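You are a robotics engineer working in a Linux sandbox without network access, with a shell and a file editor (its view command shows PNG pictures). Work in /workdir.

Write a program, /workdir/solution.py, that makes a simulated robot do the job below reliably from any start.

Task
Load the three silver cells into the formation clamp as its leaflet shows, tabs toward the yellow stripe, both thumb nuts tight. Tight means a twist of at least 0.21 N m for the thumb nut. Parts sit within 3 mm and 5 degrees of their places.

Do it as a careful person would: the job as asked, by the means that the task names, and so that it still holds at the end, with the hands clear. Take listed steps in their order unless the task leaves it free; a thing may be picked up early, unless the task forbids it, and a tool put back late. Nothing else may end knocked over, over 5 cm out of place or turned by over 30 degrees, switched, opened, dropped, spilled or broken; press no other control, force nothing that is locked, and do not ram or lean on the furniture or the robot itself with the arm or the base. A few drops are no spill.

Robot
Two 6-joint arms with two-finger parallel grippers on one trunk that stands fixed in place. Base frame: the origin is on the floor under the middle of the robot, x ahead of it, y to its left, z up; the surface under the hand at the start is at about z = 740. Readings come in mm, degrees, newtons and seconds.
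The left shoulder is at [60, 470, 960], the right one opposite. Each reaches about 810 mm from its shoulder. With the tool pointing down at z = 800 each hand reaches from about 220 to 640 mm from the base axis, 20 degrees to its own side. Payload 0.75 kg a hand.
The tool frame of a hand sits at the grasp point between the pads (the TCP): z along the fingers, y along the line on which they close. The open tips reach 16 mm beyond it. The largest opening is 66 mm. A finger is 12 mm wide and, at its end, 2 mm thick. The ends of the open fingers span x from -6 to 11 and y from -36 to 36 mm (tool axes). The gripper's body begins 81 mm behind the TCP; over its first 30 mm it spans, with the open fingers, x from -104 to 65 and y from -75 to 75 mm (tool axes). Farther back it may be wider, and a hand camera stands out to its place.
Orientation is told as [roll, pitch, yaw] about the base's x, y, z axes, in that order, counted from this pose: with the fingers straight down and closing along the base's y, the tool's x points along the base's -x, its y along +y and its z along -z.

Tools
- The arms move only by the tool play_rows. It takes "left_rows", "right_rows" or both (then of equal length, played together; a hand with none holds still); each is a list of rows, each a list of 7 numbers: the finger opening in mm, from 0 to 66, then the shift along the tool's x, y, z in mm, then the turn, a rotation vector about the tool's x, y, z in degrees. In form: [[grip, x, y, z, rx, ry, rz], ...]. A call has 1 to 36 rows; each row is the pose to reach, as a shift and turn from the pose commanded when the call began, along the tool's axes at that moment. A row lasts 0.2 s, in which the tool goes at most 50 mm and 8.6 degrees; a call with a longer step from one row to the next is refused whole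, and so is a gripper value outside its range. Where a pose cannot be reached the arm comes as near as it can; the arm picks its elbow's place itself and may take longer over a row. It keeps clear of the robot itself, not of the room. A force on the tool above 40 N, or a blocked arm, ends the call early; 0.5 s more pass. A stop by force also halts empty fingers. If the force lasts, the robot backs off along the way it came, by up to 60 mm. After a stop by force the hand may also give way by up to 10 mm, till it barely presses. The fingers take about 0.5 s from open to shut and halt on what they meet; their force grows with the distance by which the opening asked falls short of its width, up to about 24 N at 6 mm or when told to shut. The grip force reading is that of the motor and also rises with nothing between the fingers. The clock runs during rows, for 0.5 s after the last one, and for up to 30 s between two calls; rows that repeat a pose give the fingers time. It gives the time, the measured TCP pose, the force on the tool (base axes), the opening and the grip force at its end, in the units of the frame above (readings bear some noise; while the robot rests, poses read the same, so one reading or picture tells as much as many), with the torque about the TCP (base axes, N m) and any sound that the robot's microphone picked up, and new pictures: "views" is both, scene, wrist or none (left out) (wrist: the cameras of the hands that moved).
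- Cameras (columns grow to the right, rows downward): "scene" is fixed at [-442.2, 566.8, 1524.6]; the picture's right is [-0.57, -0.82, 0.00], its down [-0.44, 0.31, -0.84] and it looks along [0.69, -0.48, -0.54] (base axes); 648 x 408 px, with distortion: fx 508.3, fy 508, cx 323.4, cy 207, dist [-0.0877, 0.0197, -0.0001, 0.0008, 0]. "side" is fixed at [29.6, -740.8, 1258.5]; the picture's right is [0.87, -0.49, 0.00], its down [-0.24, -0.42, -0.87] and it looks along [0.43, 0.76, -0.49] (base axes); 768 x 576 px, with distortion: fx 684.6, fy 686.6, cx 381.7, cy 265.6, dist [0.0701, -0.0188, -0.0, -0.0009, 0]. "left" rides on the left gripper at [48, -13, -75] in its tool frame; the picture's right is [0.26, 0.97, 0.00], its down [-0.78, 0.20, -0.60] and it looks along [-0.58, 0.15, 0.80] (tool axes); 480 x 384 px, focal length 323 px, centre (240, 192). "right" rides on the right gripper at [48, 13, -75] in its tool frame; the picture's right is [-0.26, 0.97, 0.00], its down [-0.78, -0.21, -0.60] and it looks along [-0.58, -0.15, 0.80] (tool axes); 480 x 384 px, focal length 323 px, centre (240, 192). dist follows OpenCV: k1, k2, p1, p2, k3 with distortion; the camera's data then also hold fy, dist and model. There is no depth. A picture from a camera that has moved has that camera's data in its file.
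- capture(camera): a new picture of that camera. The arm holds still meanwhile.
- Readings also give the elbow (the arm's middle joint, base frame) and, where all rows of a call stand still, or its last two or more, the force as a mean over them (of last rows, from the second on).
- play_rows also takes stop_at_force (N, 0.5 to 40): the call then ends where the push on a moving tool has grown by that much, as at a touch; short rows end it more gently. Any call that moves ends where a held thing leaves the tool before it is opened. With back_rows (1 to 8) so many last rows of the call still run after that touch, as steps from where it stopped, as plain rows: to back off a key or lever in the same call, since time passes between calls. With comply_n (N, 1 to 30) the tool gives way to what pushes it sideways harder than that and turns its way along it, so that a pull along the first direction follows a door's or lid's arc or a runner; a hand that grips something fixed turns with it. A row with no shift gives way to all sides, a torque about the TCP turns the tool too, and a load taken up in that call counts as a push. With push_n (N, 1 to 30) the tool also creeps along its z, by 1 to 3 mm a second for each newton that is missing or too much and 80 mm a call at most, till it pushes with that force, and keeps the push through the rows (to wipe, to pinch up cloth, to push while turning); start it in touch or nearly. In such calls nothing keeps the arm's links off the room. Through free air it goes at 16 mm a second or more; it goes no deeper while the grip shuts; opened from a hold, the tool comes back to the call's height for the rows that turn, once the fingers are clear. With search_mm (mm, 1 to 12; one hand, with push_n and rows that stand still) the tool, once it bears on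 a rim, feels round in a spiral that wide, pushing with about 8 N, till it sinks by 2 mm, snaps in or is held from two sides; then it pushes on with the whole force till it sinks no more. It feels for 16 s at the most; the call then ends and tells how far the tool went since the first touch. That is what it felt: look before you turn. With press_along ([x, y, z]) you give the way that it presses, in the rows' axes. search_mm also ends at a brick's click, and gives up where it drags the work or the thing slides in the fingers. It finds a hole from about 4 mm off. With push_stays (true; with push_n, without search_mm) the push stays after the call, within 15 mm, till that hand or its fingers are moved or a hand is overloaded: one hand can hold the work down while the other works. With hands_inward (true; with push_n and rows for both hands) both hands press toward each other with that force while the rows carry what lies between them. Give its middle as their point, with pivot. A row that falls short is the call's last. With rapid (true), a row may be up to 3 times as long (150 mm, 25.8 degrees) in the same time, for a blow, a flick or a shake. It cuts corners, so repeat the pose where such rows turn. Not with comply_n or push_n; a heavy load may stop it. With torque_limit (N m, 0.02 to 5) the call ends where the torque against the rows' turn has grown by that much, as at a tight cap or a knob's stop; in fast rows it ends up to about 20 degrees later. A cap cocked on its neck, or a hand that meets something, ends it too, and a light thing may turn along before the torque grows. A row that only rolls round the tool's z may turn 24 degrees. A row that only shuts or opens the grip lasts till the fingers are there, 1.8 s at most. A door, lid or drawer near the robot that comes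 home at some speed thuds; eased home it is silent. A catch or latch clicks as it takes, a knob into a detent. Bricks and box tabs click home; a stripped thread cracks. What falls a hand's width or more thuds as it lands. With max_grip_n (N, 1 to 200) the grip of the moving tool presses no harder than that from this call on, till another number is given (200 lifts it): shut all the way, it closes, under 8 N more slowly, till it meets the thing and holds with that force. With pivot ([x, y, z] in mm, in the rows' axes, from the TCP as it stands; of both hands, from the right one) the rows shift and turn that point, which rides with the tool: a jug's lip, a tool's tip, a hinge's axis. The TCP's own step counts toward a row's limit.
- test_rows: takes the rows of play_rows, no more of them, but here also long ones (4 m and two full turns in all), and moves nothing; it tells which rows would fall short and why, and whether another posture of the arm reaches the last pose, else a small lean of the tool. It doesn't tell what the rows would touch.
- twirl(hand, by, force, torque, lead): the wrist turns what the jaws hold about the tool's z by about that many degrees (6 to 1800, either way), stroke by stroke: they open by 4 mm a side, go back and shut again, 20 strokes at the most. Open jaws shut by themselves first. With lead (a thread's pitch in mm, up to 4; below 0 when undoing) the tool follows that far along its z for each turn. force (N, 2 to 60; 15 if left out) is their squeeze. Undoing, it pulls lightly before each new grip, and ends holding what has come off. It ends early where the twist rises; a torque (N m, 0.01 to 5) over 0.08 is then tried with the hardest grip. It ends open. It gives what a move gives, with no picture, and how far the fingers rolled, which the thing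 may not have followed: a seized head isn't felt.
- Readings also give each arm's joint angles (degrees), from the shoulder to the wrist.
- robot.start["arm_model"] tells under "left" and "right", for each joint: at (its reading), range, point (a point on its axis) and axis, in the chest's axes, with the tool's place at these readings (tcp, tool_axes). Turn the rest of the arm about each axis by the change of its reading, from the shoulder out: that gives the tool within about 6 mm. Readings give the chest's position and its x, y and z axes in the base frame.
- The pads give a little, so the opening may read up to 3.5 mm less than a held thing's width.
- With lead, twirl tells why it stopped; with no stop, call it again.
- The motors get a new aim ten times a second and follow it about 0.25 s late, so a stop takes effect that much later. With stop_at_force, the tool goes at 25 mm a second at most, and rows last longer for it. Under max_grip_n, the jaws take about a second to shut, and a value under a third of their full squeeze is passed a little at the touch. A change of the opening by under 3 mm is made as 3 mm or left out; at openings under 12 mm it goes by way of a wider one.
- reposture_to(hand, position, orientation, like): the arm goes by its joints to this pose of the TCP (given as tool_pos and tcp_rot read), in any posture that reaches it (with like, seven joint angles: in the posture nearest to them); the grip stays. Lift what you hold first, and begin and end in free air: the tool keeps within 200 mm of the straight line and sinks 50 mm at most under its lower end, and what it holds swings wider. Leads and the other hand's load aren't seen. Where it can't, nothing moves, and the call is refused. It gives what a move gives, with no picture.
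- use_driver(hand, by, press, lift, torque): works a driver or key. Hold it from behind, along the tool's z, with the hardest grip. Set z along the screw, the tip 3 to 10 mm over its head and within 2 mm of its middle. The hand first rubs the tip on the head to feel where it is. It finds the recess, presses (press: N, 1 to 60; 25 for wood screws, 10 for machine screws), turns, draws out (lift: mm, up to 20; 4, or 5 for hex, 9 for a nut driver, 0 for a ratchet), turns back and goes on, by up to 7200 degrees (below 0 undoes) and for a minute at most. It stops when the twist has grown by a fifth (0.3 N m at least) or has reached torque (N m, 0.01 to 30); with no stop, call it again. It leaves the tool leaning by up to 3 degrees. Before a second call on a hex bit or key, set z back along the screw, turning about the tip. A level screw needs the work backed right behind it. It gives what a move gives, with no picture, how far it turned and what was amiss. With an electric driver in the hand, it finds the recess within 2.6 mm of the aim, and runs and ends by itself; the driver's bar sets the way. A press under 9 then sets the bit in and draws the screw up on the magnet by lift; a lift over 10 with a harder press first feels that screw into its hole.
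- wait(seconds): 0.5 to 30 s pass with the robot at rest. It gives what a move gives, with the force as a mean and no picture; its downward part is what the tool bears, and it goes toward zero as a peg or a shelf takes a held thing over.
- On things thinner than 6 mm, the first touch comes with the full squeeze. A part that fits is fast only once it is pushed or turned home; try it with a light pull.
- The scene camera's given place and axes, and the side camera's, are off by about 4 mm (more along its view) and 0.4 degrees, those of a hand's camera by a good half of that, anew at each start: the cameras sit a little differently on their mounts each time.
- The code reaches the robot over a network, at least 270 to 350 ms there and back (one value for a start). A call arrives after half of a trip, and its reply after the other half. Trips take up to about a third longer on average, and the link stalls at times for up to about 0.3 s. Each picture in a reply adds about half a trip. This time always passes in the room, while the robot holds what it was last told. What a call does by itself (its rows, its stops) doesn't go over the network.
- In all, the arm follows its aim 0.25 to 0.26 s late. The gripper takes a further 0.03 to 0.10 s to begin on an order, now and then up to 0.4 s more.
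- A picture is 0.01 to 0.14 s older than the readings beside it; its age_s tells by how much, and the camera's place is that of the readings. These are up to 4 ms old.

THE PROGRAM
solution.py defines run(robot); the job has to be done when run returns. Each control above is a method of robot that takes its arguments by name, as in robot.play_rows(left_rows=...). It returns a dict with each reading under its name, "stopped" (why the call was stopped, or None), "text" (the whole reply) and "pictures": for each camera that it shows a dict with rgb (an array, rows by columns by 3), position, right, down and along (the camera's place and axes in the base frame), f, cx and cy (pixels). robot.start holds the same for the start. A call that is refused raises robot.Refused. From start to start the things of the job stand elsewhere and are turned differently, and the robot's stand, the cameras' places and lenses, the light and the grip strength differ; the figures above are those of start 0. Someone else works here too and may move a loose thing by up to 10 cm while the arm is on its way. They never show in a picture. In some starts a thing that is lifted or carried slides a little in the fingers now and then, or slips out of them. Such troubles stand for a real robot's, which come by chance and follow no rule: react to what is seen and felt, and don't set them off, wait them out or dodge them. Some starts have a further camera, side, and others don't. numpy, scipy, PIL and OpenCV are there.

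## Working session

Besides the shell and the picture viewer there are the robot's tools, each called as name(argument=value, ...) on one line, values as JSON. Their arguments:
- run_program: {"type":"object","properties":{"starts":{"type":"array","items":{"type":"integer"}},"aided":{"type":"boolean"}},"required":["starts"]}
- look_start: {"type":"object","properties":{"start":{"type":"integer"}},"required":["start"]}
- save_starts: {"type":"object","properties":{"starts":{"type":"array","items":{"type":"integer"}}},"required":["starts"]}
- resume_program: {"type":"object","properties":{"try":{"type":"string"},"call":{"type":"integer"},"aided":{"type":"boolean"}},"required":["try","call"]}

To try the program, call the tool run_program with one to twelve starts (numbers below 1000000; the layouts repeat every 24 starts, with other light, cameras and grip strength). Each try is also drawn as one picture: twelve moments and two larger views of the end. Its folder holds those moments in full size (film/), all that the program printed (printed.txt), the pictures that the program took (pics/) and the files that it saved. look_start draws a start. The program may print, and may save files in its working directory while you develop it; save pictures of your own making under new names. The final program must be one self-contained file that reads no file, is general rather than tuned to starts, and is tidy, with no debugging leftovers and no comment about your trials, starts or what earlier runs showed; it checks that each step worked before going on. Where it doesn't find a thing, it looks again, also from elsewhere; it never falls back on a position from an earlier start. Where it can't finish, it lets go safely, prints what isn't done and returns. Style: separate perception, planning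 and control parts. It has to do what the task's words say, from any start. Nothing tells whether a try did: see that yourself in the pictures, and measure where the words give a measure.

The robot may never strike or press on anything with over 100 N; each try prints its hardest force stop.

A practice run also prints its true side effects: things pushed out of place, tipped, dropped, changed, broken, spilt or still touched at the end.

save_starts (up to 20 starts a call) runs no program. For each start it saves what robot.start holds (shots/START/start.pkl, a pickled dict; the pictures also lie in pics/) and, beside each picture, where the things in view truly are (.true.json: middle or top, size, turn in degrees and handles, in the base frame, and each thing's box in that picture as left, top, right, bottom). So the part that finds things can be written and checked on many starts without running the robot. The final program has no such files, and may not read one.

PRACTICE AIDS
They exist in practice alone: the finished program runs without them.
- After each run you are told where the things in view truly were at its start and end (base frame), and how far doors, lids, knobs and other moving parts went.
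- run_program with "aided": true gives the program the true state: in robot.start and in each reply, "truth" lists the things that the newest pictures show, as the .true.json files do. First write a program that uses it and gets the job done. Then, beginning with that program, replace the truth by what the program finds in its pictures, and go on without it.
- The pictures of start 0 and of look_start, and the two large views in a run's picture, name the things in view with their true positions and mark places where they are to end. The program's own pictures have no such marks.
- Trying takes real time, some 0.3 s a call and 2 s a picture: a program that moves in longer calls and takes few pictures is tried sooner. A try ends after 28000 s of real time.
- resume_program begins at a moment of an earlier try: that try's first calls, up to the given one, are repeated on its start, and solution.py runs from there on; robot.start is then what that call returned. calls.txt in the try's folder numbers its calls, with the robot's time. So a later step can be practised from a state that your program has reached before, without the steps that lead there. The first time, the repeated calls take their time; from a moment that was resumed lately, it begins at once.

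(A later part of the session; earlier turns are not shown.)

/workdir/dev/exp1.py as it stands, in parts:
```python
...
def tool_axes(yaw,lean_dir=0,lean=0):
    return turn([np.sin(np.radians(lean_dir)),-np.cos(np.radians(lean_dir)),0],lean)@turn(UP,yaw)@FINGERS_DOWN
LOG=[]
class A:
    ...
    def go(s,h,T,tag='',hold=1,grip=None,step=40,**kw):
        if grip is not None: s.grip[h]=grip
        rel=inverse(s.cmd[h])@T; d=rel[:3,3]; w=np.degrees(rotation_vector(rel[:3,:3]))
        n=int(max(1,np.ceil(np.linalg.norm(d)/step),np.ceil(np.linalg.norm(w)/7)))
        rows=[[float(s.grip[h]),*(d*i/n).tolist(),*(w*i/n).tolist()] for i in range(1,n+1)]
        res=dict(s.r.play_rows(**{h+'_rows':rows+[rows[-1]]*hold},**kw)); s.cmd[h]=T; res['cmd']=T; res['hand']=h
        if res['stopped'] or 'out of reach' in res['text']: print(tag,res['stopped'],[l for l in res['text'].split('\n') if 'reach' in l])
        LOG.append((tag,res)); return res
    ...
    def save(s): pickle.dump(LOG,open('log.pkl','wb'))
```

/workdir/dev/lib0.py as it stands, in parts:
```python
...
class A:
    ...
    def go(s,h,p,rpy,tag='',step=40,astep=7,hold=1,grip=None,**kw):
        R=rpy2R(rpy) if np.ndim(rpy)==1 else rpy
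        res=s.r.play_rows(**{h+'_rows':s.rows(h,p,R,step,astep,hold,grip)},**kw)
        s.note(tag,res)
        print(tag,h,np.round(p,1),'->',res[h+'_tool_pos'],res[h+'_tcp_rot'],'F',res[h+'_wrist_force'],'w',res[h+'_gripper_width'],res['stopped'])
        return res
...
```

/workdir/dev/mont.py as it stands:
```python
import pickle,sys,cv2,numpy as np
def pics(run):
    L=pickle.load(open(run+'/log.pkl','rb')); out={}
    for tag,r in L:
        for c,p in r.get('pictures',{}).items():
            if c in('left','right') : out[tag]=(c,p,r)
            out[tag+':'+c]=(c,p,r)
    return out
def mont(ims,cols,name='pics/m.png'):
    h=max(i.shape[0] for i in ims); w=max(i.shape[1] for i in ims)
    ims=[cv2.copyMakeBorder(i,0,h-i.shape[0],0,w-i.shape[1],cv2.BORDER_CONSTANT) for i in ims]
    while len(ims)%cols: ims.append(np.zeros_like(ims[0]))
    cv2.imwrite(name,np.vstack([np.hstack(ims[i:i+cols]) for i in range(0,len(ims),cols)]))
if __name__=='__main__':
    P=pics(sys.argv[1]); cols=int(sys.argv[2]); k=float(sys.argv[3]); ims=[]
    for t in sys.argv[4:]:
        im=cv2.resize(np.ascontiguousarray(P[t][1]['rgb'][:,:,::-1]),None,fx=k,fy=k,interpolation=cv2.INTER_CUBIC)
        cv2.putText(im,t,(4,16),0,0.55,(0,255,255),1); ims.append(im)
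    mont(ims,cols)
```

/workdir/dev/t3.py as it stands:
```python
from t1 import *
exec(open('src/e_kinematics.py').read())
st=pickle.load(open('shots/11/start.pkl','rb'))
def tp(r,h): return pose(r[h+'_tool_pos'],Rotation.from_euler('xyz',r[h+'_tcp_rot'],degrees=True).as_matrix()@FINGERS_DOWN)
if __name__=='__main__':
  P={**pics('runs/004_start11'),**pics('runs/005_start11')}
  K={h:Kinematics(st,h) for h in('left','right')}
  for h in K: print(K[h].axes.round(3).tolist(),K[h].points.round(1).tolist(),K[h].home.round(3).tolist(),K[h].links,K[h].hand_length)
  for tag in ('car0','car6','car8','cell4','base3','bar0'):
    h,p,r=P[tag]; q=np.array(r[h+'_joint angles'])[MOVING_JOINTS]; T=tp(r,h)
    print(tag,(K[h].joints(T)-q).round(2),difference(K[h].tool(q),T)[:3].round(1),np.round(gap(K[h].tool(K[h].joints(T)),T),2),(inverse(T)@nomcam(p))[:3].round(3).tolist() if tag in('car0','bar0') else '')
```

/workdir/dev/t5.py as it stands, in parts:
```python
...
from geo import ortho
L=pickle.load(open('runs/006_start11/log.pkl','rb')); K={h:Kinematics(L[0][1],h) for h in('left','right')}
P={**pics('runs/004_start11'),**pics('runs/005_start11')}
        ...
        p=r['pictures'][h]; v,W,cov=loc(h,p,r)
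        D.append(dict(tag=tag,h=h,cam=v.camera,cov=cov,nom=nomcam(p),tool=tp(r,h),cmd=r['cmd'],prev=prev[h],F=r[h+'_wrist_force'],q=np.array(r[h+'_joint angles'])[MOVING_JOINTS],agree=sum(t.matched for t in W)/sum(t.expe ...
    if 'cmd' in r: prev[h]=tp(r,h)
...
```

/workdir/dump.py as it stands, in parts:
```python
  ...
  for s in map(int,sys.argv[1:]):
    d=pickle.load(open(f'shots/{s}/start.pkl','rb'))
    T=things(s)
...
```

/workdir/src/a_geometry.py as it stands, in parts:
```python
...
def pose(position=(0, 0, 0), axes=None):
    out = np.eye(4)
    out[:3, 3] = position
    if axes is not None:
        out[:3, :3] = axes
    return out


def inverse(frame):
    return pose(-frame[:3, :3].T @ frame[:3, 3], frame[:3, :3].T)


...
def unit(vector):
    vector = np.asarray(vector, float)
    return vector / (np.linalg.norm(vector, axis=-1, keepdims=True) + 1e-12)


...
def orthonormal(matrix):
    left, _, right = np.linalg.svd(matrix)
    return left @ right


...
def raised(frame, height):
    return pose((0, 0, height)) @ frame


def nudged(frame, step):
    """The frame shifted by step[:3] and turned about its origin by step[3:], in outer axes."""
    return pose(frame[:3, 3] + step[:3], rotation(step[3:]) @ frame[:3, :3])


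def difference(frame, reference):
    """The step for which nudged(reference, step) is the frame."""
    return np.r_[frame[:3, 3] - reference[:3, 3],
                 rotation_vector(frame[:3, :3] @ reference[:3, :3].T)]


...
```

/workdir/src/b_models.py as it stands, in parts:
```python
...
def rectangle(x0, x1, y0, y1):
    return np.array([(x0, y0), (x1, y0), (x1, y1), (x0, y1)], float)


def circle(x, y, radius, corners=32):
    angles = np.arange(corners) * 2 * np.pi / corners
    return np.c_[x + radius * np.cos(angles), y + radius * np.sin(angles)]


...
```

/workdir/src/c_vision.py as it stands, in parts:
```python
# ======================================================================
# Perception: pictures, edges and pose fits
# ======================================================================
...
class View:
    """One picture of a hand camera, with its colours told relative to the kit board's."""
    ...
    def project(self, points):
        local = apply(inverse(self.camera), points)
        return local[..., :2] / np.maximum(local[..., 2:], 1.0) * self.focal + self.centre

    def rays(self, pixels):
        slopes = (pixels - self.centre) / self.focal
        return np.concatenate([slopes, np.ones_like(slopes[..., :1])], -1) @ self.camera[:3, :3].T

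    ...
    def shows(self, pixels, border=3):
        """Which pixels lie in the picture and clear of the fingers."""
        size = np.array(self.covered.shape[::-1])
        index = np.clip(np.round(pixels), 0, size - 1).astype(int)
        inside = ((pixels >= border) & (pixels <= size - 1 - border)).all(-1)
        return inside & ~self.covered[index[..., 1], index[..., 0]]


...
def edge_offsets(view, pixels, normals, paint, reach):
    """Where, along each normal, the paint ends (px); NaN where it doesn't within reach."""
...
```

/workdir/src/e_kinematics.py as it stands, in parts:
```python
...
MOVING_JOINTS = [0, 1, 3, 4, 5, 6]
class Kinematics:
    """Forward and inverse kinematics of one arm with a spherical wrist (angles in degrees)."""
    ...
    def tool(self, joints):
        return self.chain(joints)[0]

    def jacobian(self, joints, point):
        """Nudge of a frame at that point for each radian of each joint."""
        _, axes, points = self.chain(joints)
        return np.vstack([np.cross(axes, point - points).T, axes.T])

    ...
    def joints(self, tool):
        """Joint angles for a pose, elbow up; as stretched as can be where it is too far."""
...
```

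View /workdir/pics/m.png

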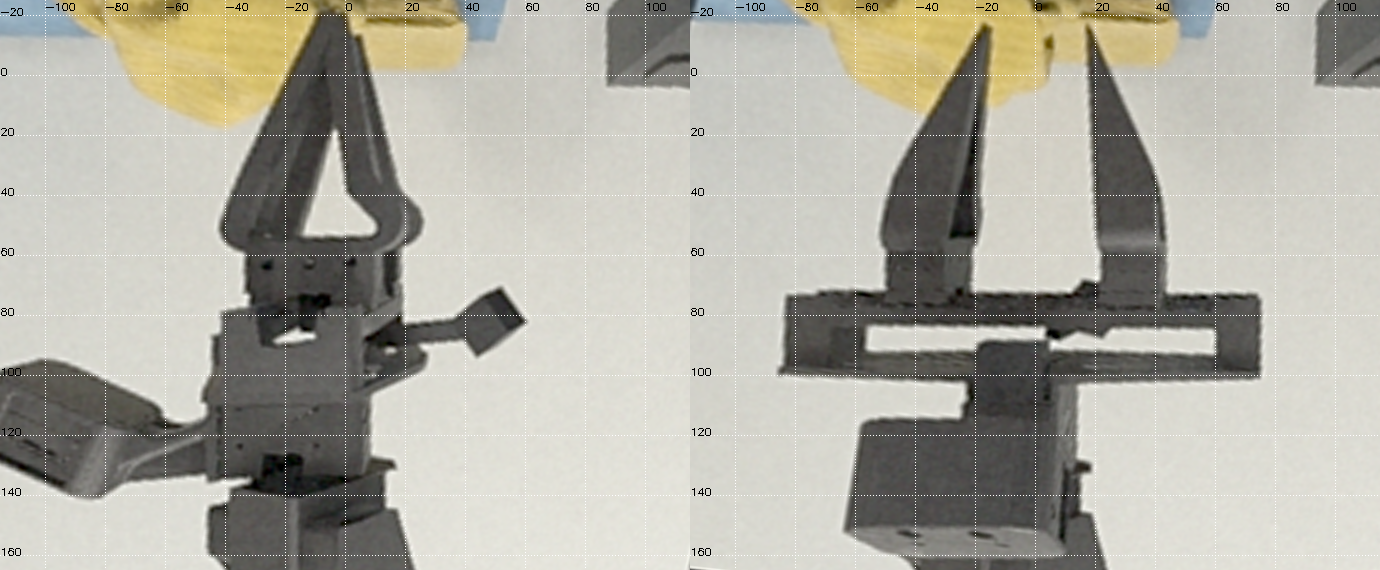

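```bash
cd /workdir; cat > dev/t7.py <<'E'
from t3 import *
from scipy.optimize import least_squares
from scipy.sparse import lil_matrix
def mount(h):
    s=1 if h=='right' else -1
    return pose([48,13*s,-75],orthonormal(np.array([[-.256*s,.967,0],[-.776,-.2055*s,-.5965],[-.5765,-.1525*s,.8025]]).T))
data=[]
for s in range(24):
    st=pickle.load(open(f'shots/{s}/start.pkl','rb'))
    for h in('left','right'): data.append(((s,h),h,st['pictures'][h],st[h+'_gripper_width']))
L=pickle.load(open('runs/006_start11/log.pkl','rb'))
for tag,r in L:
    if '_g' in tag and int(tag.split('_g')[1])>=24: h=r['hand']; data.append(((11,h),h,r['pictures'][h],r[h+'_gripper_width']))
def poly(p,w,s):
    P=np.array([[p[0],p[1],-35],[p[2],0,p[3]],[p[4],0,p[5]],[p[6],p[7],p[5]],[p[8],p[9],0]],float); P[:,1]=s*(P[:,1]+w/2+p[10]); return P
def mkview(h,p,t): return View(p,pose(t)@mount(h),np.array([150.,145,135]),np.zeros((384,480),bool))
if __name__=='__main__':
  v=mkview('left',data[22][2],[0,0,0])
  for uv,y in(((135,90),-33),((134,121),-33),((0,345),-34.5),((349,144),33),((336,168),33),((378,383),34.5)):
    d=v.rays(np.array(uv,float)); e=v.camera[:3,3]; print((e+d*(y-e[1])/d[1]).round(1))
  p=np.array([-20,1.5,-3,15.5,7,15.5,7,1.5,13,8,0.]); keys=sorted({d[0] for d in data}); T=np.zeros((len(keys),3))
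  for reach in(14,10,6,3,2.5,2.5):
    Ms=[]
    for key,h,pic,w in data:
        v=mkview(h,pic,T[keys.index(key)])
        for s in(-1,1):
            P=poly(p,w,s); cen=v.project(np.array([0,s*(w/2+4),-5.]))
            for seg,n in((0,25),(1,12),(3,20)):
                u=np.linspace(.12,.88,n) if seg==1 else np.linspace(.04,.96,n); X=P[seg]+u[:,None]*(P[seg+1]-P[seg]); px=v.project(X); t=unit(px[-1]-px[0]); nn=np.array([t[1],-t[0]]); nn*=np.sign(nn@(px[0]-cen))
                o=edge_offsets(v,px,np.tile(nn,(n,1)),'black',reach); ok=np.isfinite(o)&v.shows(px)
                if ok.sum()>3: Ms.append((keys.index(key),h,w,s,seg,u[ok],nn,px[ok]@nn+o[ok]))
    MM={h:mount(h) for h in('left','right')}
    def f(x):
        out=[]
        for k,h,w,s,seg,u,nn,tg in Ms:
            P=poly(x,w,s); X=(P[seg]+u[:,None]*(P[seg+1]-P[seg])-MM[h][:3,3]-x[11+3*k:14+3*k])@MM[h][:3,:3]
            out.append((X[:,:2]/X[:,2:]*322.7+[239.5,191.5])@nn-tg)
        return np.hstack(out+[x[11:]/1.5*1.5,(x[:11]-p)*.05,[x[10]*10,(x[7]-1.5)*10]])
    x0=np.r_[p,T.ravel()]; n=len(f(x0)); S=lil_matrix((n,len(x0))); S[:,:11]=1; i=0
    for m in Ms: S[i:i+len(m[5]),11+3*m[0]:14+3*m[0]]=1; i+=len(m[5])
    for j in range(T.size): S[i+j,11+j]=1
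    r=least_squares(f,x0,jac_sparsity=S,loss='soft_l1',f_scale=.5,max_nfev=30); p=r.x[:11]; T=r.x[11:].reshape(-1,3)
    print(p.round(2),np.median(np.abs(r.fun)).round(2),T.mean(0).round(2),T.std(0).round(2),T[[keys.index((11,h)) for h in('left','right')]].round(2).tolist())
  for h in('left','right'): print(h,T[[k[1]==h for k in keys]].mean(0).round(2))
  ims=[]
  for i in(22,23,50,55):
    key,h,pic,w=data[i]; v=mkview(h,pic,T[keys.index(key)]); im=cv2.resize(pic['rgb'][:,:,::-1].copy(),None,fx=1.5,fy=1.5)
    for s in(-1,1): cv2.polylines(im,[((v.project(poly(p,w,s))+.5)*1.5*16-8).astype(np.int32)],False,(0,0,255),1,shift=4)
    ims.append(im[60:])
  mont(ims,2)
E
python3 dev/t7.py
```

```text
[ 11.1 -33.   13. ]
[  0.9 -33.   14.6]
[ -4.3 -34.5 -51.1]
[ 9.6 33.  16. ]
[ 0.2 33.  16.2]
[-15.9  34.5 -44.1]
[-19.47   4.81  -1.47  15.38  19.66  16.1    8.36   1.99  10.76  19.6
   0.06] 0.31 [-0.12  0.13 -0.18] [2.19 1.23 1.99] [[-1.39, 0.45, 0.32], [3.56, -0.67, -0.8]]
[-19.75   4.95  -1.49  16.79  20.27  15.72   8.76   1.51  14.06  -8.1
   0.08] 0.17 [-0.08  0.12  0.33] [2.07 1.26 2.3 ] [[-1.2, 0.39, 0.76], [3.36, -0.66, -0.16]]
[-19.44   4.89  -1.39  16.39  11.45  15.9    9.07   1.47  12.4  -10.54
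   0.05] 0.19 [-0.    0.12  0.08] [2.09 1.27 2.32] [[-1.13, 0.4, 0.49], [3.45, -0.69, -0.27]]
[-1.944e+01  4.900e+00 -1.380e+00  1.630e+01 -5.055e+01  1.853e+01
  7.750e+00  1.500e+00  1.357e+01 -6.730e+00  3.000e-02] 0.17 [0.01 0.12 0.18] [2.09 1.27 2.28] [[-1.14, 0.41, 0.58], [3.45, -0.7, -0.18]]
[-1.966e+01  5.070e+00 -1.020e+00  1.781e+01 -5.075e+01  1.960e+01
  7.410e+00  1.490e+00  1.177e+01 -7.240e+00 -5.000e-02] 0.16 [-0.09  0.13 -0.08] [2.27 1.26 2.18] [[-1.15, 0.37, 0.59], [3.51, -0.66, -0.09]]
[-19.55   5.06  -0.9   17.92 -51.11  19.18   7.72   1.49   8.65  -7.19
  -0.09] 0.14 [-0.06  0.12  0.02] [2.16 1.26 2.09] [[-1.21, 0.38, 0.42], [3.46, -0.67, -0.32]]
left [-0.11  0.37 -0.1 ]
right [-0.02 -0.12  0.14]
```

View /workdir/pics/m.png

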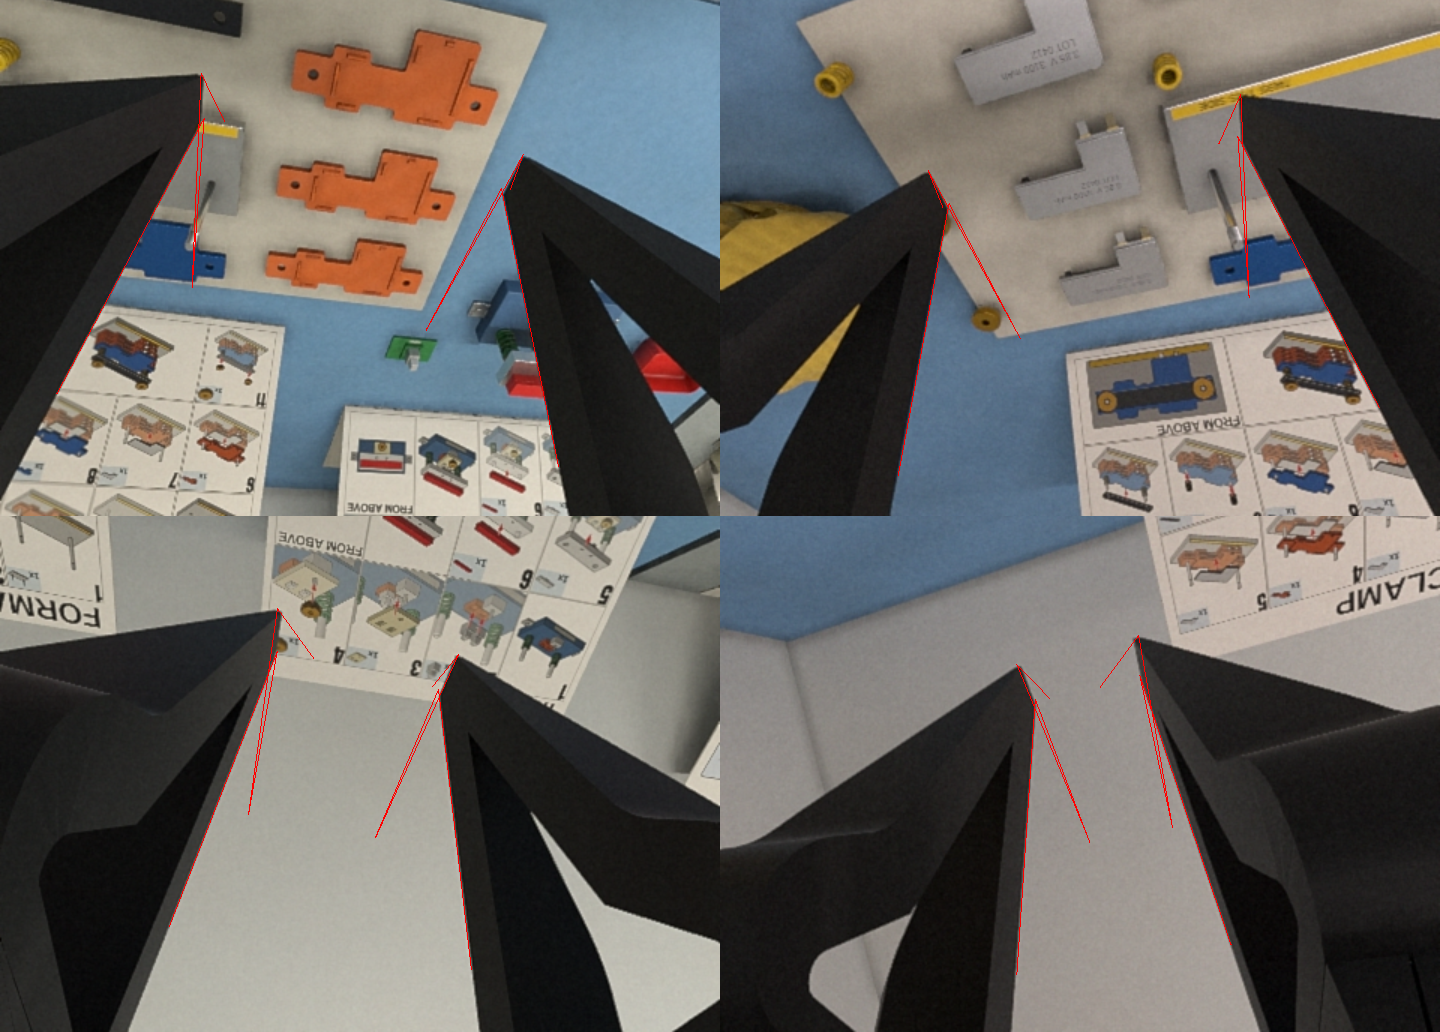

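```bash
cd /workdir; sed -i 's/p=np.array(\[-20,1.5,-3,15.5,7,15.5,7,1.5,13,8,0.\])/p=np.array([-19.5,5,0,16,9.5,16,9.5,1.,15,9,0.])/; s/(x\[:11\]-p)\*.05/(x[:11]-p)*1.5/; s/(x\[7\]-1.5)\*10\]/(x[7]-1.)*10,(x[6]-x[4])*20]/; s/in(14,10,6,3,2.5,2.5)/in(14,14,10,6,3,2.5,2.5)/' dev/t7.py; python3 dev/t7.py | tail -5
```

```text
   0.  ] 0.19 [0.   0.12 0.11] [2.03 1.25 2.2 ] [[-1.2, 0.42, 0.57], [3.25, -0.75, -0.29]]
[-19.33   4.87  -1.32  16.22   8.79  16.13   8.79   0.08  14.85  -3.54
  -0.  ] 0.19 [0.   0.12 0.11] [2.03 1.25 2.2 ] [[-1.2, 0.42, 0.56], [3.25, -0.75, -0.31]]
left [-0.09  0.39 -0.26]
right [ 0.1  -0.14  0.48]
```

View /workdir/pics/m.png

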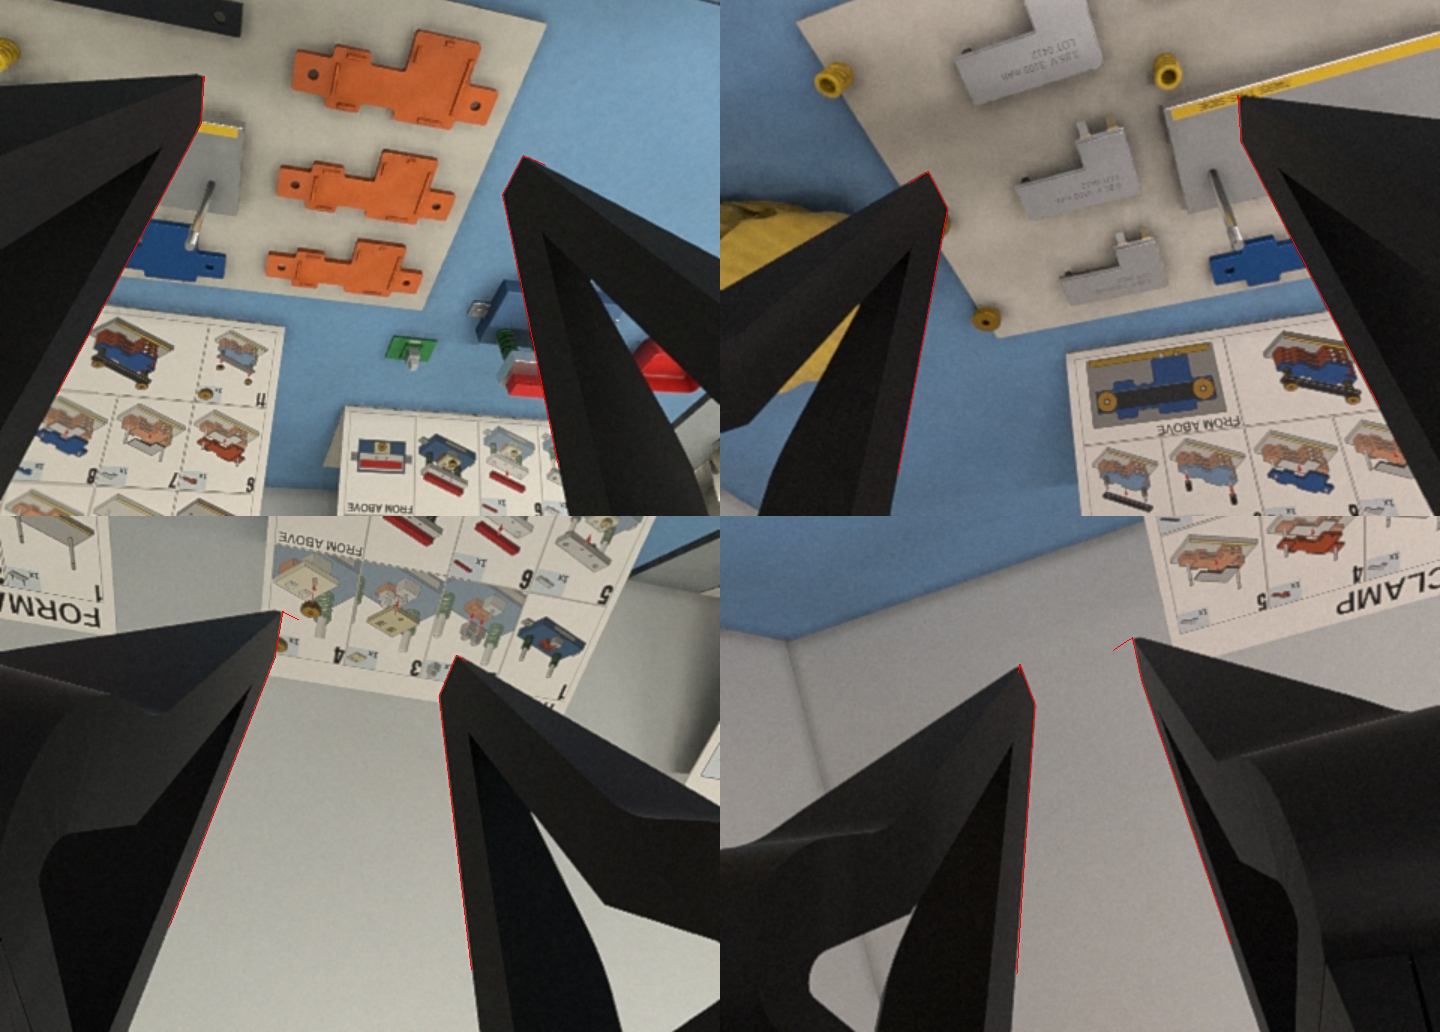

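```bash
cd /workdir; cat > dev/t7b.py <<'E'
from t7 import *
v=mkview('left',data[22][2],[-1.2,.42,.56]); e=v.camera[:3,3]
n1=np.cross(v.rays(np.array([132,90.])),v.rays(np.array([0,97.])))*[1,-1,1]; e1=e*[1,-1,1]
n2=np.cross(v.rays(np.array([352,145.])),v.rays(np.array([479,213.])))
for z in(16,0,-20): print(z,np.linalg.solve([n1[:2],n2[:2]],[n1@e1-n1[2]*z,n2@e-n2[2]*z])-[0,33])
E
python3 dev/t7b.py
```

```text
16 [8.64179848 0.96031989]
0 [11.39808979  9.57286123]
-20 [14.84345392 20.33853791]
```

```bash
cd /workdir; sed -i 's/p=np.array(\[-19.5,5,0,16,9.5,16,9.5,1.,15,9,0.\])/p=np.array([-19.4,4.9,-1.3,16.2,8.7,16.1,8.7,1.,11.4,9.6,0.])/' dev/t7.py; python3 dev/t7.py | tail -4
cat > dev/t7b.py <<'E'
from t7 import *
from scipy.optimize import minimize
T={'left':[-1.2,.42,.56],'right':[3.3,-.7,-.3]}
S=[]
for tag,r in L:
    if '_g' in tag:
        h=r['hand']; p=r['pictures'][h]; m=(p['rgb'].max(2)<80).astype(np.uint8); m[:85]=0
        m=cv2.morphologyEx(m,cv2.MORPH_OPEN,np.ones((3,3))); n,lab,st,_=cv2.connectedComponentsWithStats(m); m=np.isin(lab,[i for i in range(1,n) if st[i,4]>4000])
        S.append((mkview(h,p,T[h]),r[h+'_gripper_width'],m,p))
def mask(v,w,x):
    lv=[(16.2,-1.3,8.7,0,1.),(-20,-14.1,14.9,3.4,20.3),(x[0],x[1],x[2],x[3],x[4]),(x[5],x[6],x[7],x[8],x[9]),(-58,x[10],x[11],x[12],x[13])]
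    lv[2]=(x[0],-1.3-.352*(16.2-x[0]),x[2],.096*(16.2-x[0]),x[4]); lv[3]=(x[5],-1.3-.352*(16.2-x[5]),x[7],.096*(16.2-x[5]),x[9]); lv[4]=(-58,-27.4,x[11],7.1,x[13])
    m=np.zeros((384,480),np.uint8)
    for s in(-1,1):
        R=[np.array([(xx,s*(w/2+yy),z) for xx in(a,b) for yy in(c,d)]) for z,a,b,c,d in lv]
        for A,B in zip(R,R[1:]): cv2.fillConvexPoly(m,cv2.convexHull(np.clip(v.project(np.vstack([A,B])),-5000,5000).astype(np.int32)),1)
    return m>0,lv
def cost(x): return sum(((m&~k).sum()*5+(k&~m).sum()) for v,w,m,p in S for k in [mask(v,w,x)[0]])/1e4
x=np.array([-36,0,18,0,26,-44,0,27,0,27,0,27,0,27.]); print(cost(x))
for step in(3,2,1,1,.5,.5):
    for i in(0,2,4,5,7,9,11,13):
        for sg in(1,-1):
            y=x.copy(); y[i]+=sg*step
            if cost(y)<cost(x)-.01: x=y
print(cost(x),np.round(mask(*S[0][:2],x)[1],1).tolist())
ims=[]
for i in(0,2,3,4,7,9):
    v,w,m,p=S[i]; k=mask(v,w,x)[0]; im=p['rgb'][:,:,::-1].copy(); im[k&~m]=(255,0,0); im[m&~k]=(0,0,255); ims.append(im[60:])
mont(ims,3)
E
python3 dev/t7b.py
```

```text
[-19.39   4.88  -1.38  16.13   8.42  16.06   8.42   2.29  11.62   9.34
  -0.  ] 0.15 [-0.05  0.12  0.13] [2.11 1.27 2.3 ] [[-1.21, 0.43, 0.53], [3.43, -0.72, -0.1]]
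left [-0.13  0.4  -0.18]
right [ 0.03 -0.15  0.44]
9.1138
7.942 [[16.2, -1.3, 8.7, 0.0, 1.0], [-20.0, -14.1, 14.9, 3.4, 20.3], [-36.0, -19.7, 18.0, 5.0, 25.5], [-46.0, -23.2, 27.0, 6.0, 25.0], [-58.0, -27.4, 27.0, 7.1, 29.0]]
```

View /workdir/pics/m.png

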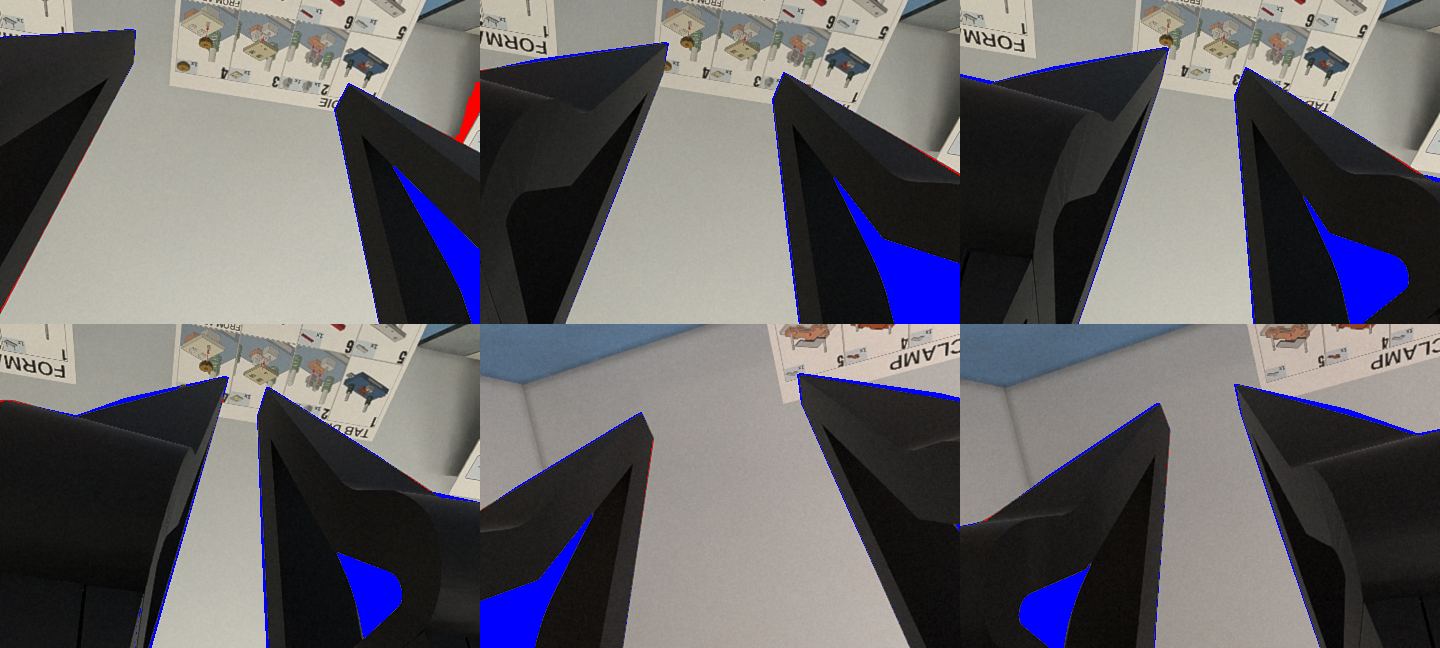

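```bash
cd /workdir; cat > dev/t8.py <<'E'
from t3 import *
from scipy.optimize import least_squares
import matplotlib; matplotlib.use('Agg'); import matplotlib.pyplot as plt
L=pickle.load(open('runs/006_start11/log.pkl','rb')); K={h:Kinematics(L[0][1],h) for h in('left','right')}
fig,ax=plt.subplots(2,6,figsize=(15,5))
for row,h in enumerate(K):
    k=K[h]; R=[r for t,r in L if r.get('hand')==h and 'cmd' in r]; T0=tp(L[0][1],h)
    q=np.array([k.joints(tp(r,h)) for r in R]); tau=np.array([-k.jacobian(qq,tp(r,h)[:3,3]).T@np.r_[np.array(r[h+'_wrist_force'])/1000,r[h+'_wrist_torque']] for qq,r in zip(q,R)])
    def e(x):
        E=nudged(T0,np.r_[x[:3],np.radians(x[3:6])])@inverse(T0); return np.array([k.joints(E@r['cmd']) for r in R])-q
    s=least_squares(lambda x:(e(x)-tau*x[6:12]).ravel(),np.zeros(12),loss='soft_l1',f_scale=.1)
    print(h,s.x.round(2),'res',s.fun.reshape(-1,6).std(0).round(2),'start rot',L[0][1][h+'_tcp_rot'],L[0][1][h+'_wrist_force'])
    ee=e(s.x)
    for j in range(6): ax[row,j].plot(tau[:,j],ee[:,j],'.'); ax[row,j].grid()
plt.tight_layout(); plt.savefig('pics/m.png',dpi=90)
E
python3 dev/t8.py 2>&1 | tail -5
```

```text
Traceback (most recent call last):
  File "/workdir/dev/t8.py", line 3, in <module>
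    import matplotlib; matplotlib.use('Agg'); import matplotlib.pyplot as plt
    ^^^^^^^^^^^^^^^^^
ModuleNotFoundError: No module named 'matplotlib'
```

```bash
cd /workdir; cat >> dev/mont.py <<'E'
def scatter(x,y,w=240,h=220,t=''):
    im=np.full((h,w,3),255,np.uint8); x=np.asarray(x);y=np.asarray(y); a=np.abs(x).max()*1.05; b=np.abs(y).max()*1.05
    cv2.line(im,(w//2,0),(w//2,h),(200,200,200)); cv2.line(im,(0,h//2),(w,h//2),(200,200,200)); cv2.rectangle(im,(0,0),(w-1,h-1),(0,0,0))
    for u,v in zip(x,y): cv2.circle(im,(int(w/2*(1+u/a)),int(h/2*(1-v/b))),2,(200,0,0),-1)
    cv2.putText(im,'%s x%.2f y%.2f'%(t,a,b),(3,12),0,.4,(0,0,0)); return im
E
sed -i 's/^import matplotlib.*/from mont import scatter; ims=[]/; /^fig,ax/d; s/    for j in range(6): ax.*/    for j in range(6): ims.append(scatter(tau[:,j],ee[:,j]))/; s/^plt.tight.*/mont(ims,6)/' dev/t8.py; python3 dev/t8.py
```

```text
left [ 0.92 -0.46 -0.32  0.07  0.42 -0.05  0.12 -0.11  0.13 -0.57 -0.02  2.04] res [0.23 0.61 0.41 0.37 0.32 0.36] start rot [1.0, 0.7, -0.2] [0.2, -0.3, 0.1]
right [ 1.24  0.68  1.7   0.31  0.06  0.06  0.12 -0.09  0.15 -0.13 -0.03  2.12] res [0.26 0.7  0.82 0.38 0.47 0.33] start rot [-0.7, 0.7, 0.3] [0.2, -0.5, -0.3]
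```

View /workdir/pics/m.png

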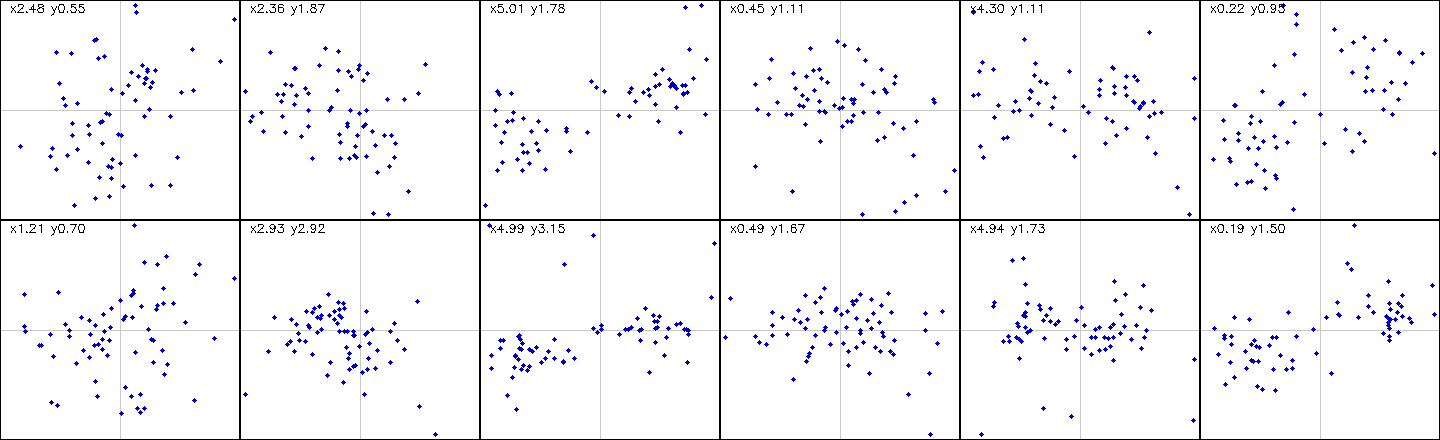

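```bash
cd /workdir; cat src/a_geometry.py src/e_kinematics.py dev/exp1.py > solution.py; cat >> solution.py <<'E'
def run(robot):
    a=A(robot); h='right'; K=a.K[h]
    try:
        a.go('left',pose([330,300,1000],tool_axes(0)),'park')
        T=pose([480,-70,900],tool_axes(90,90,10)); a.go(h,T,'go',hold=2); q=K.joints(T)
        for j in range(6):
            for d in [.4,.8,1.2,1.6,1.7,1.8,1.9,1.6,1.3,1.0,.7,.4,.1,-.2,-.5,-.6,-.7,-.8,0]:
                a.go(h,K.tool(q+np.eye(6)[j]*d*(1.5 if j==1 else 1)),f'j{j}',hold=0)
        for i in range(3): a.go(h,a.cmd[h],'still',hold=0)
        r=robot.wait(seconds=10); r=dict(r,cmd=a.cmd[h],hand=h); LOG.append(('wait',r))
        for dz in list(range(-2,-30,-2))+list(range(-26,10,3)): a.go(h,raised(T,dz),'z',hold=0)
    finally: a.save()
E
cat > dev/t9.py <<'E'
from t3 import *
from mont import scatter
L=pickle.load(open(sys.argv[1]+'/log.pkl','rb')); h='right'; k=Kinematics(L[0][1],h)
g=[r for t,r in L if t=='go'][0]; qc0=k.joints(g['cmd']); q0=k.joints(tp(g,h)); print(qc0.round(1),(q0-qc0).round(2))
for j in range(6):
    R=[r for t,r in L if t==f'j{j}']
    print(j,'cmd',' '.join('%5.2f'%(k.joints(r['cmd'])-qc0)[j] for r in R)) if j<2 else 0
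    print(j,'ik ',' '.join('%5.2f'%(k.joints(tp(r,h))-qc0)[j] for r in R))
    print(j,'jnt',' '.join('%5.2f'%(np.array(r[h+'_joint angles'])[MOVING_JOINTS]-qc0)[j] for r in R))
for t,r in L:
    if t in('still','wait','z'): print(t,r['time_s'],'%.0f'%r['cmd'][2,3],difference(tp(r,h),r['cmd'])[:3].round(1),(np.array(r[h+'_joint angles'])[MOVING_JOINTS]-k.joints(r['cmd'])).round(1),r[h+'_wrist_force'])
E
```

```text
(no output)
```

run_program(starts=[11])

```text
start 11: the program ran to its end; ended at 166 s after 146 calls; force stops 0; side effects: none; picture: runs/007_start11/film.png
truly, at the start (base frame, mm): cell carrier middle [357.0, 185.0, 754.0], turned -90.0 degrees; bare pouch cell middle [346.0, -205.0, 758.0], turned -90.0 degrees; cell carrier middle [465.0, 185.0, 754.0], turned -90.0 degrees; bare pouch cell middle [454.0, -205.0, 758.0], turned -90.0 degrees; cell carrier middle [573.0, 185.0, 754.0], turned -90.0 degrees; bare pouch cell middle [562.0, -205.0, 758.0], turned -90.0 degrees; pressure plate middle [585.0, -30.0, 752.0], turned -90.0 degrees; die spring middle [335.0, -339.0, 760.0], turned -123.0 degrees; die spring middle [398.0, -117.0, 760.0], turned 74.0 degrees; bridge bar middle [340.0, -30.0, 752.0], turned -90.0 degrees; thumb nut middle [469.0, -335.0, 755.0], turned 178.0 degrees; thumb nut middle [594.0, -342.0, 755.0], turned -25.0 degrees; clamp base middle [471.0, -30.0, 800.0], turned -90.0 degrees; clamp kit board middle [465.0, -30.0, 748.0], turned -90.0 degrees; work t-shirt middle [484.0, -494.0, 786.0], its own corners (two of the hem, then the upper outer ends) [[442.0, -591.0, 742.0], [460.0, -560.0, 741.0], [523.0, -591.0, 770.0], [510.0, -589.0, 744.0]], the middle of its top edge [506.0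, -435.0, 819.0], 12% lying open
truly, at the end (base frame, mm): cell carrier middle [357.0, 185.0, 754.0], turned -90.0 degrees; bare pouch cell middle [346.0, -205.0, 758.0], turned -90.0 degrees; cell carrier middle [465.0, 185.0, 754.0], turned -90.0 degrees; bare pouch cell middle [454.0, -205.0, 758.0], turned -90.0 degrees; cell carrier middle [573.0, 185.0, 754.0], turned -90.0 degrees; bare pouch cell middle [562.0, -205.0, 758.0], turned -90.0 degrees; pressure plate middle [585.0, -30.0, 752.0], turned -90.0 degrees; die spring middle [335.0, -339.0, 760.0], turned -123.0 degrees; die spring middle [398.0, -117.0, 760.0], turned 74.0 degrees; bridge bar middle [340.0, -30.0, 752.0], turned -90.0 degrees; thumb nut middle [469.0, -335.0, 755.0], turned 178.0 degrees; thumb nut middle [594.0, -342.0, 755.0], turned -25.0 degrees; clamp base middle [471.0, -30.0, 800.0], turned -90.0 degrees; clamp kit board middle [465.0, -30.0, 748.0], turned -90.0 degrees; clamp leaflet middle [785.0, -81.0, 873.0], turned -92.0 degrees; knurled nut middle [592.0, 450.0, 795.0], turned -90.0 degrees
```

```bash
cd /workdir; python3 dev/t9.py $(ls -d runs/* | tail -1)
```

```text
[ 41.   46.3  49.1   7.7  78.2 -50.2] [ 0.48 -0.21  0.61  0.15 -0.07  0.29]
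0 cmd  0.40  0.80  1.20  1.60  1.70  1.80  1.90  1.60  1.30  1.00  0.70  0.40  0.10 -0.20 -0.50 -0.60 -0.70 -0.80 -0.00
0 ik   0.48  0.62  0.99  1.41  1.55  1.57  1.67  1.67  1.70  1.33  1.08  0.81  0.38 -0.06 -0.24 -0.36 -0.38 -0.41 -0.39
0 jnt  0.47  0.57  0.97  1.37  1.47  1.57  1.67  1.67  1.67  1.37  1.07  0.77  0.37 -0.03 -0.23 -0.33 -0.43 -0.43 -0.43
1 cmd  0.59  1.19  1.79  2.39  2.54  2.69  2.84  2.39  1.94  1.49  1.04  0.59  0.14 -0.31 -0.76 -0.91 -1.06 -1.21 -0.01
1 ik   0.68  1.42  2.00  2.58  2.61  2.76  2.88  2.91  2.91  2.99  2.79  2.42  1.76  1.63  0.82  0.71  0.55  0.56  0.55
1 jnt  0.64  1.44  2.14  2.54  2.64  2.94  2.94  2.94  2.94  2.94  2.74  2.44  1.74  1.64  0.84  0.74  0.64  0.54  0.54
2 ik  -0.33 -0.24  0.61  0.73  0.66  0.60  0.80  0.91  0.92  0.40 -0.13 -0.18 -0.92 -1.01 -1.03 -1.43 -1.64 -1.67 -1.12
2 jnt -0.46 -0.36  0.54  0.64  0.54  0.54  0.84  0.84  0.84  0.24 -0.36 -0.36 -0.96 -1.16 -1.16 -1.46 -1.66 -1.76 -1.36
3 ik   0.62  0.96  1.28  1.44  1.72  1.72  1.72  1.72  1.79  1.44  1.14  0.85  0.50  0.14 -0.03 -0.03 -0.13 -0.34 -0.01
3 jnt  0.54  0.94  1.24  1.44  1.74  1.74  1.74  1.74  1.74  1.44  1.14  0.84  0.44  0.24 -0.06 -0.06 -0.16 -0.36  0.04
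4 ik   0.95  1.04  1.75  1.97  1.91  1.87  1.78  2.43  2.05  1.78  1.34  1.12  0.81  1.01  0.16  0.08  0.56  0.55  0.93
4 jnt  1.00  1.10  1.70  1.90  1.90  1.90  1.90  2.50  2.20  1.90  1.40  1.20  0.80  1.00  0.20  0.20  0.60  0.60  1.00
5 ik   0.29  0.60  0.88  1.08  1.47  1.65  1.65  1.65  1.65  1.47  1.17  0.93  0.50  0.45 -0.30 -0.26 -0.31 -0.41 -0.29
5 jnt  0.36  0.56  0.96  1.06  1.46  1.66  1.66  1.66  1.66  1.46  1.16  0.96  0.46  0.46 -0.34 -0.34 -0.34 -0.44 -0.34
still 126.0 900 [-0.1  0.5 -2.7] [-0.   0.8 -1.2  0.3  1.  -0.3] [-2.1, -1.2, -0.8]
still 127.0 900 [-0.1  0.5 -2.6] [-0.   0.8 -1.2  0.3  1.  -0.3] [-2.9, -2.9, -0.6]
still 128.0 900 [ 0.   0.5 -2.6] [-0.   0.8 -1.2  0.3  1.  -0.2] [-1.9, -1.6, -0.6]
wait 138.8 900 [ 0.2  0.4 -2.4] [-0.1  0.8 -1.3  0.3  1.  -0.2] [-1.5, -1.1, -0.4]
z 139.9 898 [ 0.3  0.4 -0.4] [-0.1  0.8 -1.5  0.3  1.3 -0.2] [0.3, -0.5, 0.3]
z 140.9 896 [1.2 1.1 1. ] [-0.1  0.8 -1.7  0.3  1.3 -0.1] [4.9, 4.2, 2.5]
z 142.0 894 [1.1 1.5 1.5] [-0.1  0.8 -1.7  0.3  1.2 -0.1] [3.2, 4.7, 3.0]
z 143.0 892 [2.1 1.8 3.1] [-0.1  0.7 -1.8  0.3  1.2 -0.1] [2.6, 1.7, 3.4]
z 144.1 890 [2.6 2.3 4.9] [-0.1  0.6 -2.1  0.3  1.3 -0. ] [0.8, 0.8, 3.4]
z 145.2 888 [1.6 1.2 2. ] [-0.1  0.5 -1.4  0.3  0.8  0. ] [4.0, 3.1, 2.9]
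z 146.2 886 [1.7 1.6 2.8] [-0.1  0.5 -1.5  0.3  0.9  0.1] [2.5, 1.4, 2.6]
z 147.2 884 [1.3 1.1 1.6] [-0.1  0.5 -1.1  0.3  0.7  0.1] [4.5, 4.5, 2.3]
z 148.2 882 [1.8 1.5 3.1] [-0.1  0.4 -1.2  0.3  0.7  0.2] [1.9, 2.2, 3.8]
z 149.3 880 [1.4 1.1 2.8] [-0.1  0.3 -1.1  0.1  0.7  0.2] [2.4, 3.4, 2.9]
z 150.3 878 [1.3 1.  2.4] [-0.   0.2 -1.   0.1  0.6  0.2] [3.3, 2.0, 1.9]
z 151.4 876 [1.1 1.1 2.8] [-0.   0.3 -1.1  0.1  0.9  0.3] [-3.2, -3.8, 1.6]
z 152.4 874 [1.7 1.6 4.2] [-0.   0.3 -1.3  0.1  0.9  0.3] [-1.7, -0.8, 3.4]
z 153.4 872 [2.  1.8 5.1] [-0.   0.3 -1.4  0.1  0.9  0.4] [1.7, 1.3, 4.1]
z 154.5 874 [1.6 1.4 2.1] [-0.   0.4 -1.1  0.1  0.6  0.3] [2.8, 3.0, 1.4]
z 155.5 877 [ 0.2  0.5 -1.3] [-0.   0.5 -0.7  0.1  0.6  0.3] [-3.3, -3.8, 0.9]
z 156.6 880 [-0.4  0.2 -2.4] [-0.   0.6 -0.8  0.1  0.7  0.2] [-10.5, -9.7, -1.7]
z 157.6 883 [-0.6  0.  -4.1] [-0.   0.7 -0.6  0.2  0.6  0.1] [-8.9, -8.5, -1.7]
z 158.7 886 [-0.6 -0.3 -5.7] [-0.   0.9 -0.7  0.2  0.7  0.1] [-8.5, -7.3, -2.7]
z 159.7 889 [-1.2 -0.4 -7.4] [-0.   1.  -0.5  0.2  0.6  0. ] [-5.0, -3.5, -2.4]
z 160.8 892 [-1.6 -0.7 -8.6] [-0.   1.1 -0.4  0.2  0.5 -0.1] [-5.7, -4.9, -4.1]
z 161.9 895 [-0.6  0.1 -7.6] [-0.   1.1 -0.7  0.2  0.6 -0.1] [-7.2, -6.4, -2.8]
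z 162.9 898 [-0.4  0.4 -6.5] [-0.   1.2 -1.   0.2  0.8 -0.2] [-7.8, -7.6, -3.1]
z 164.0 901 [-0.7  0.  -8.5] [-0.   1.3 -0.8  0.2  0.7 -0.2] [-5.1, -5.6, -2.8]
z 165.0 904 [-0.1  0.6 -8.1] [-0.   1.3 -1.1  0.3  0.7 -0.1] [-6.6, -6.7, -3.1]
z 166.1 907 [ -0.9   0.  -10.2] [-0.   1.4 -0.8  0.3  0.5 -0.2] [-3.6, -3.1, -3.7]
```

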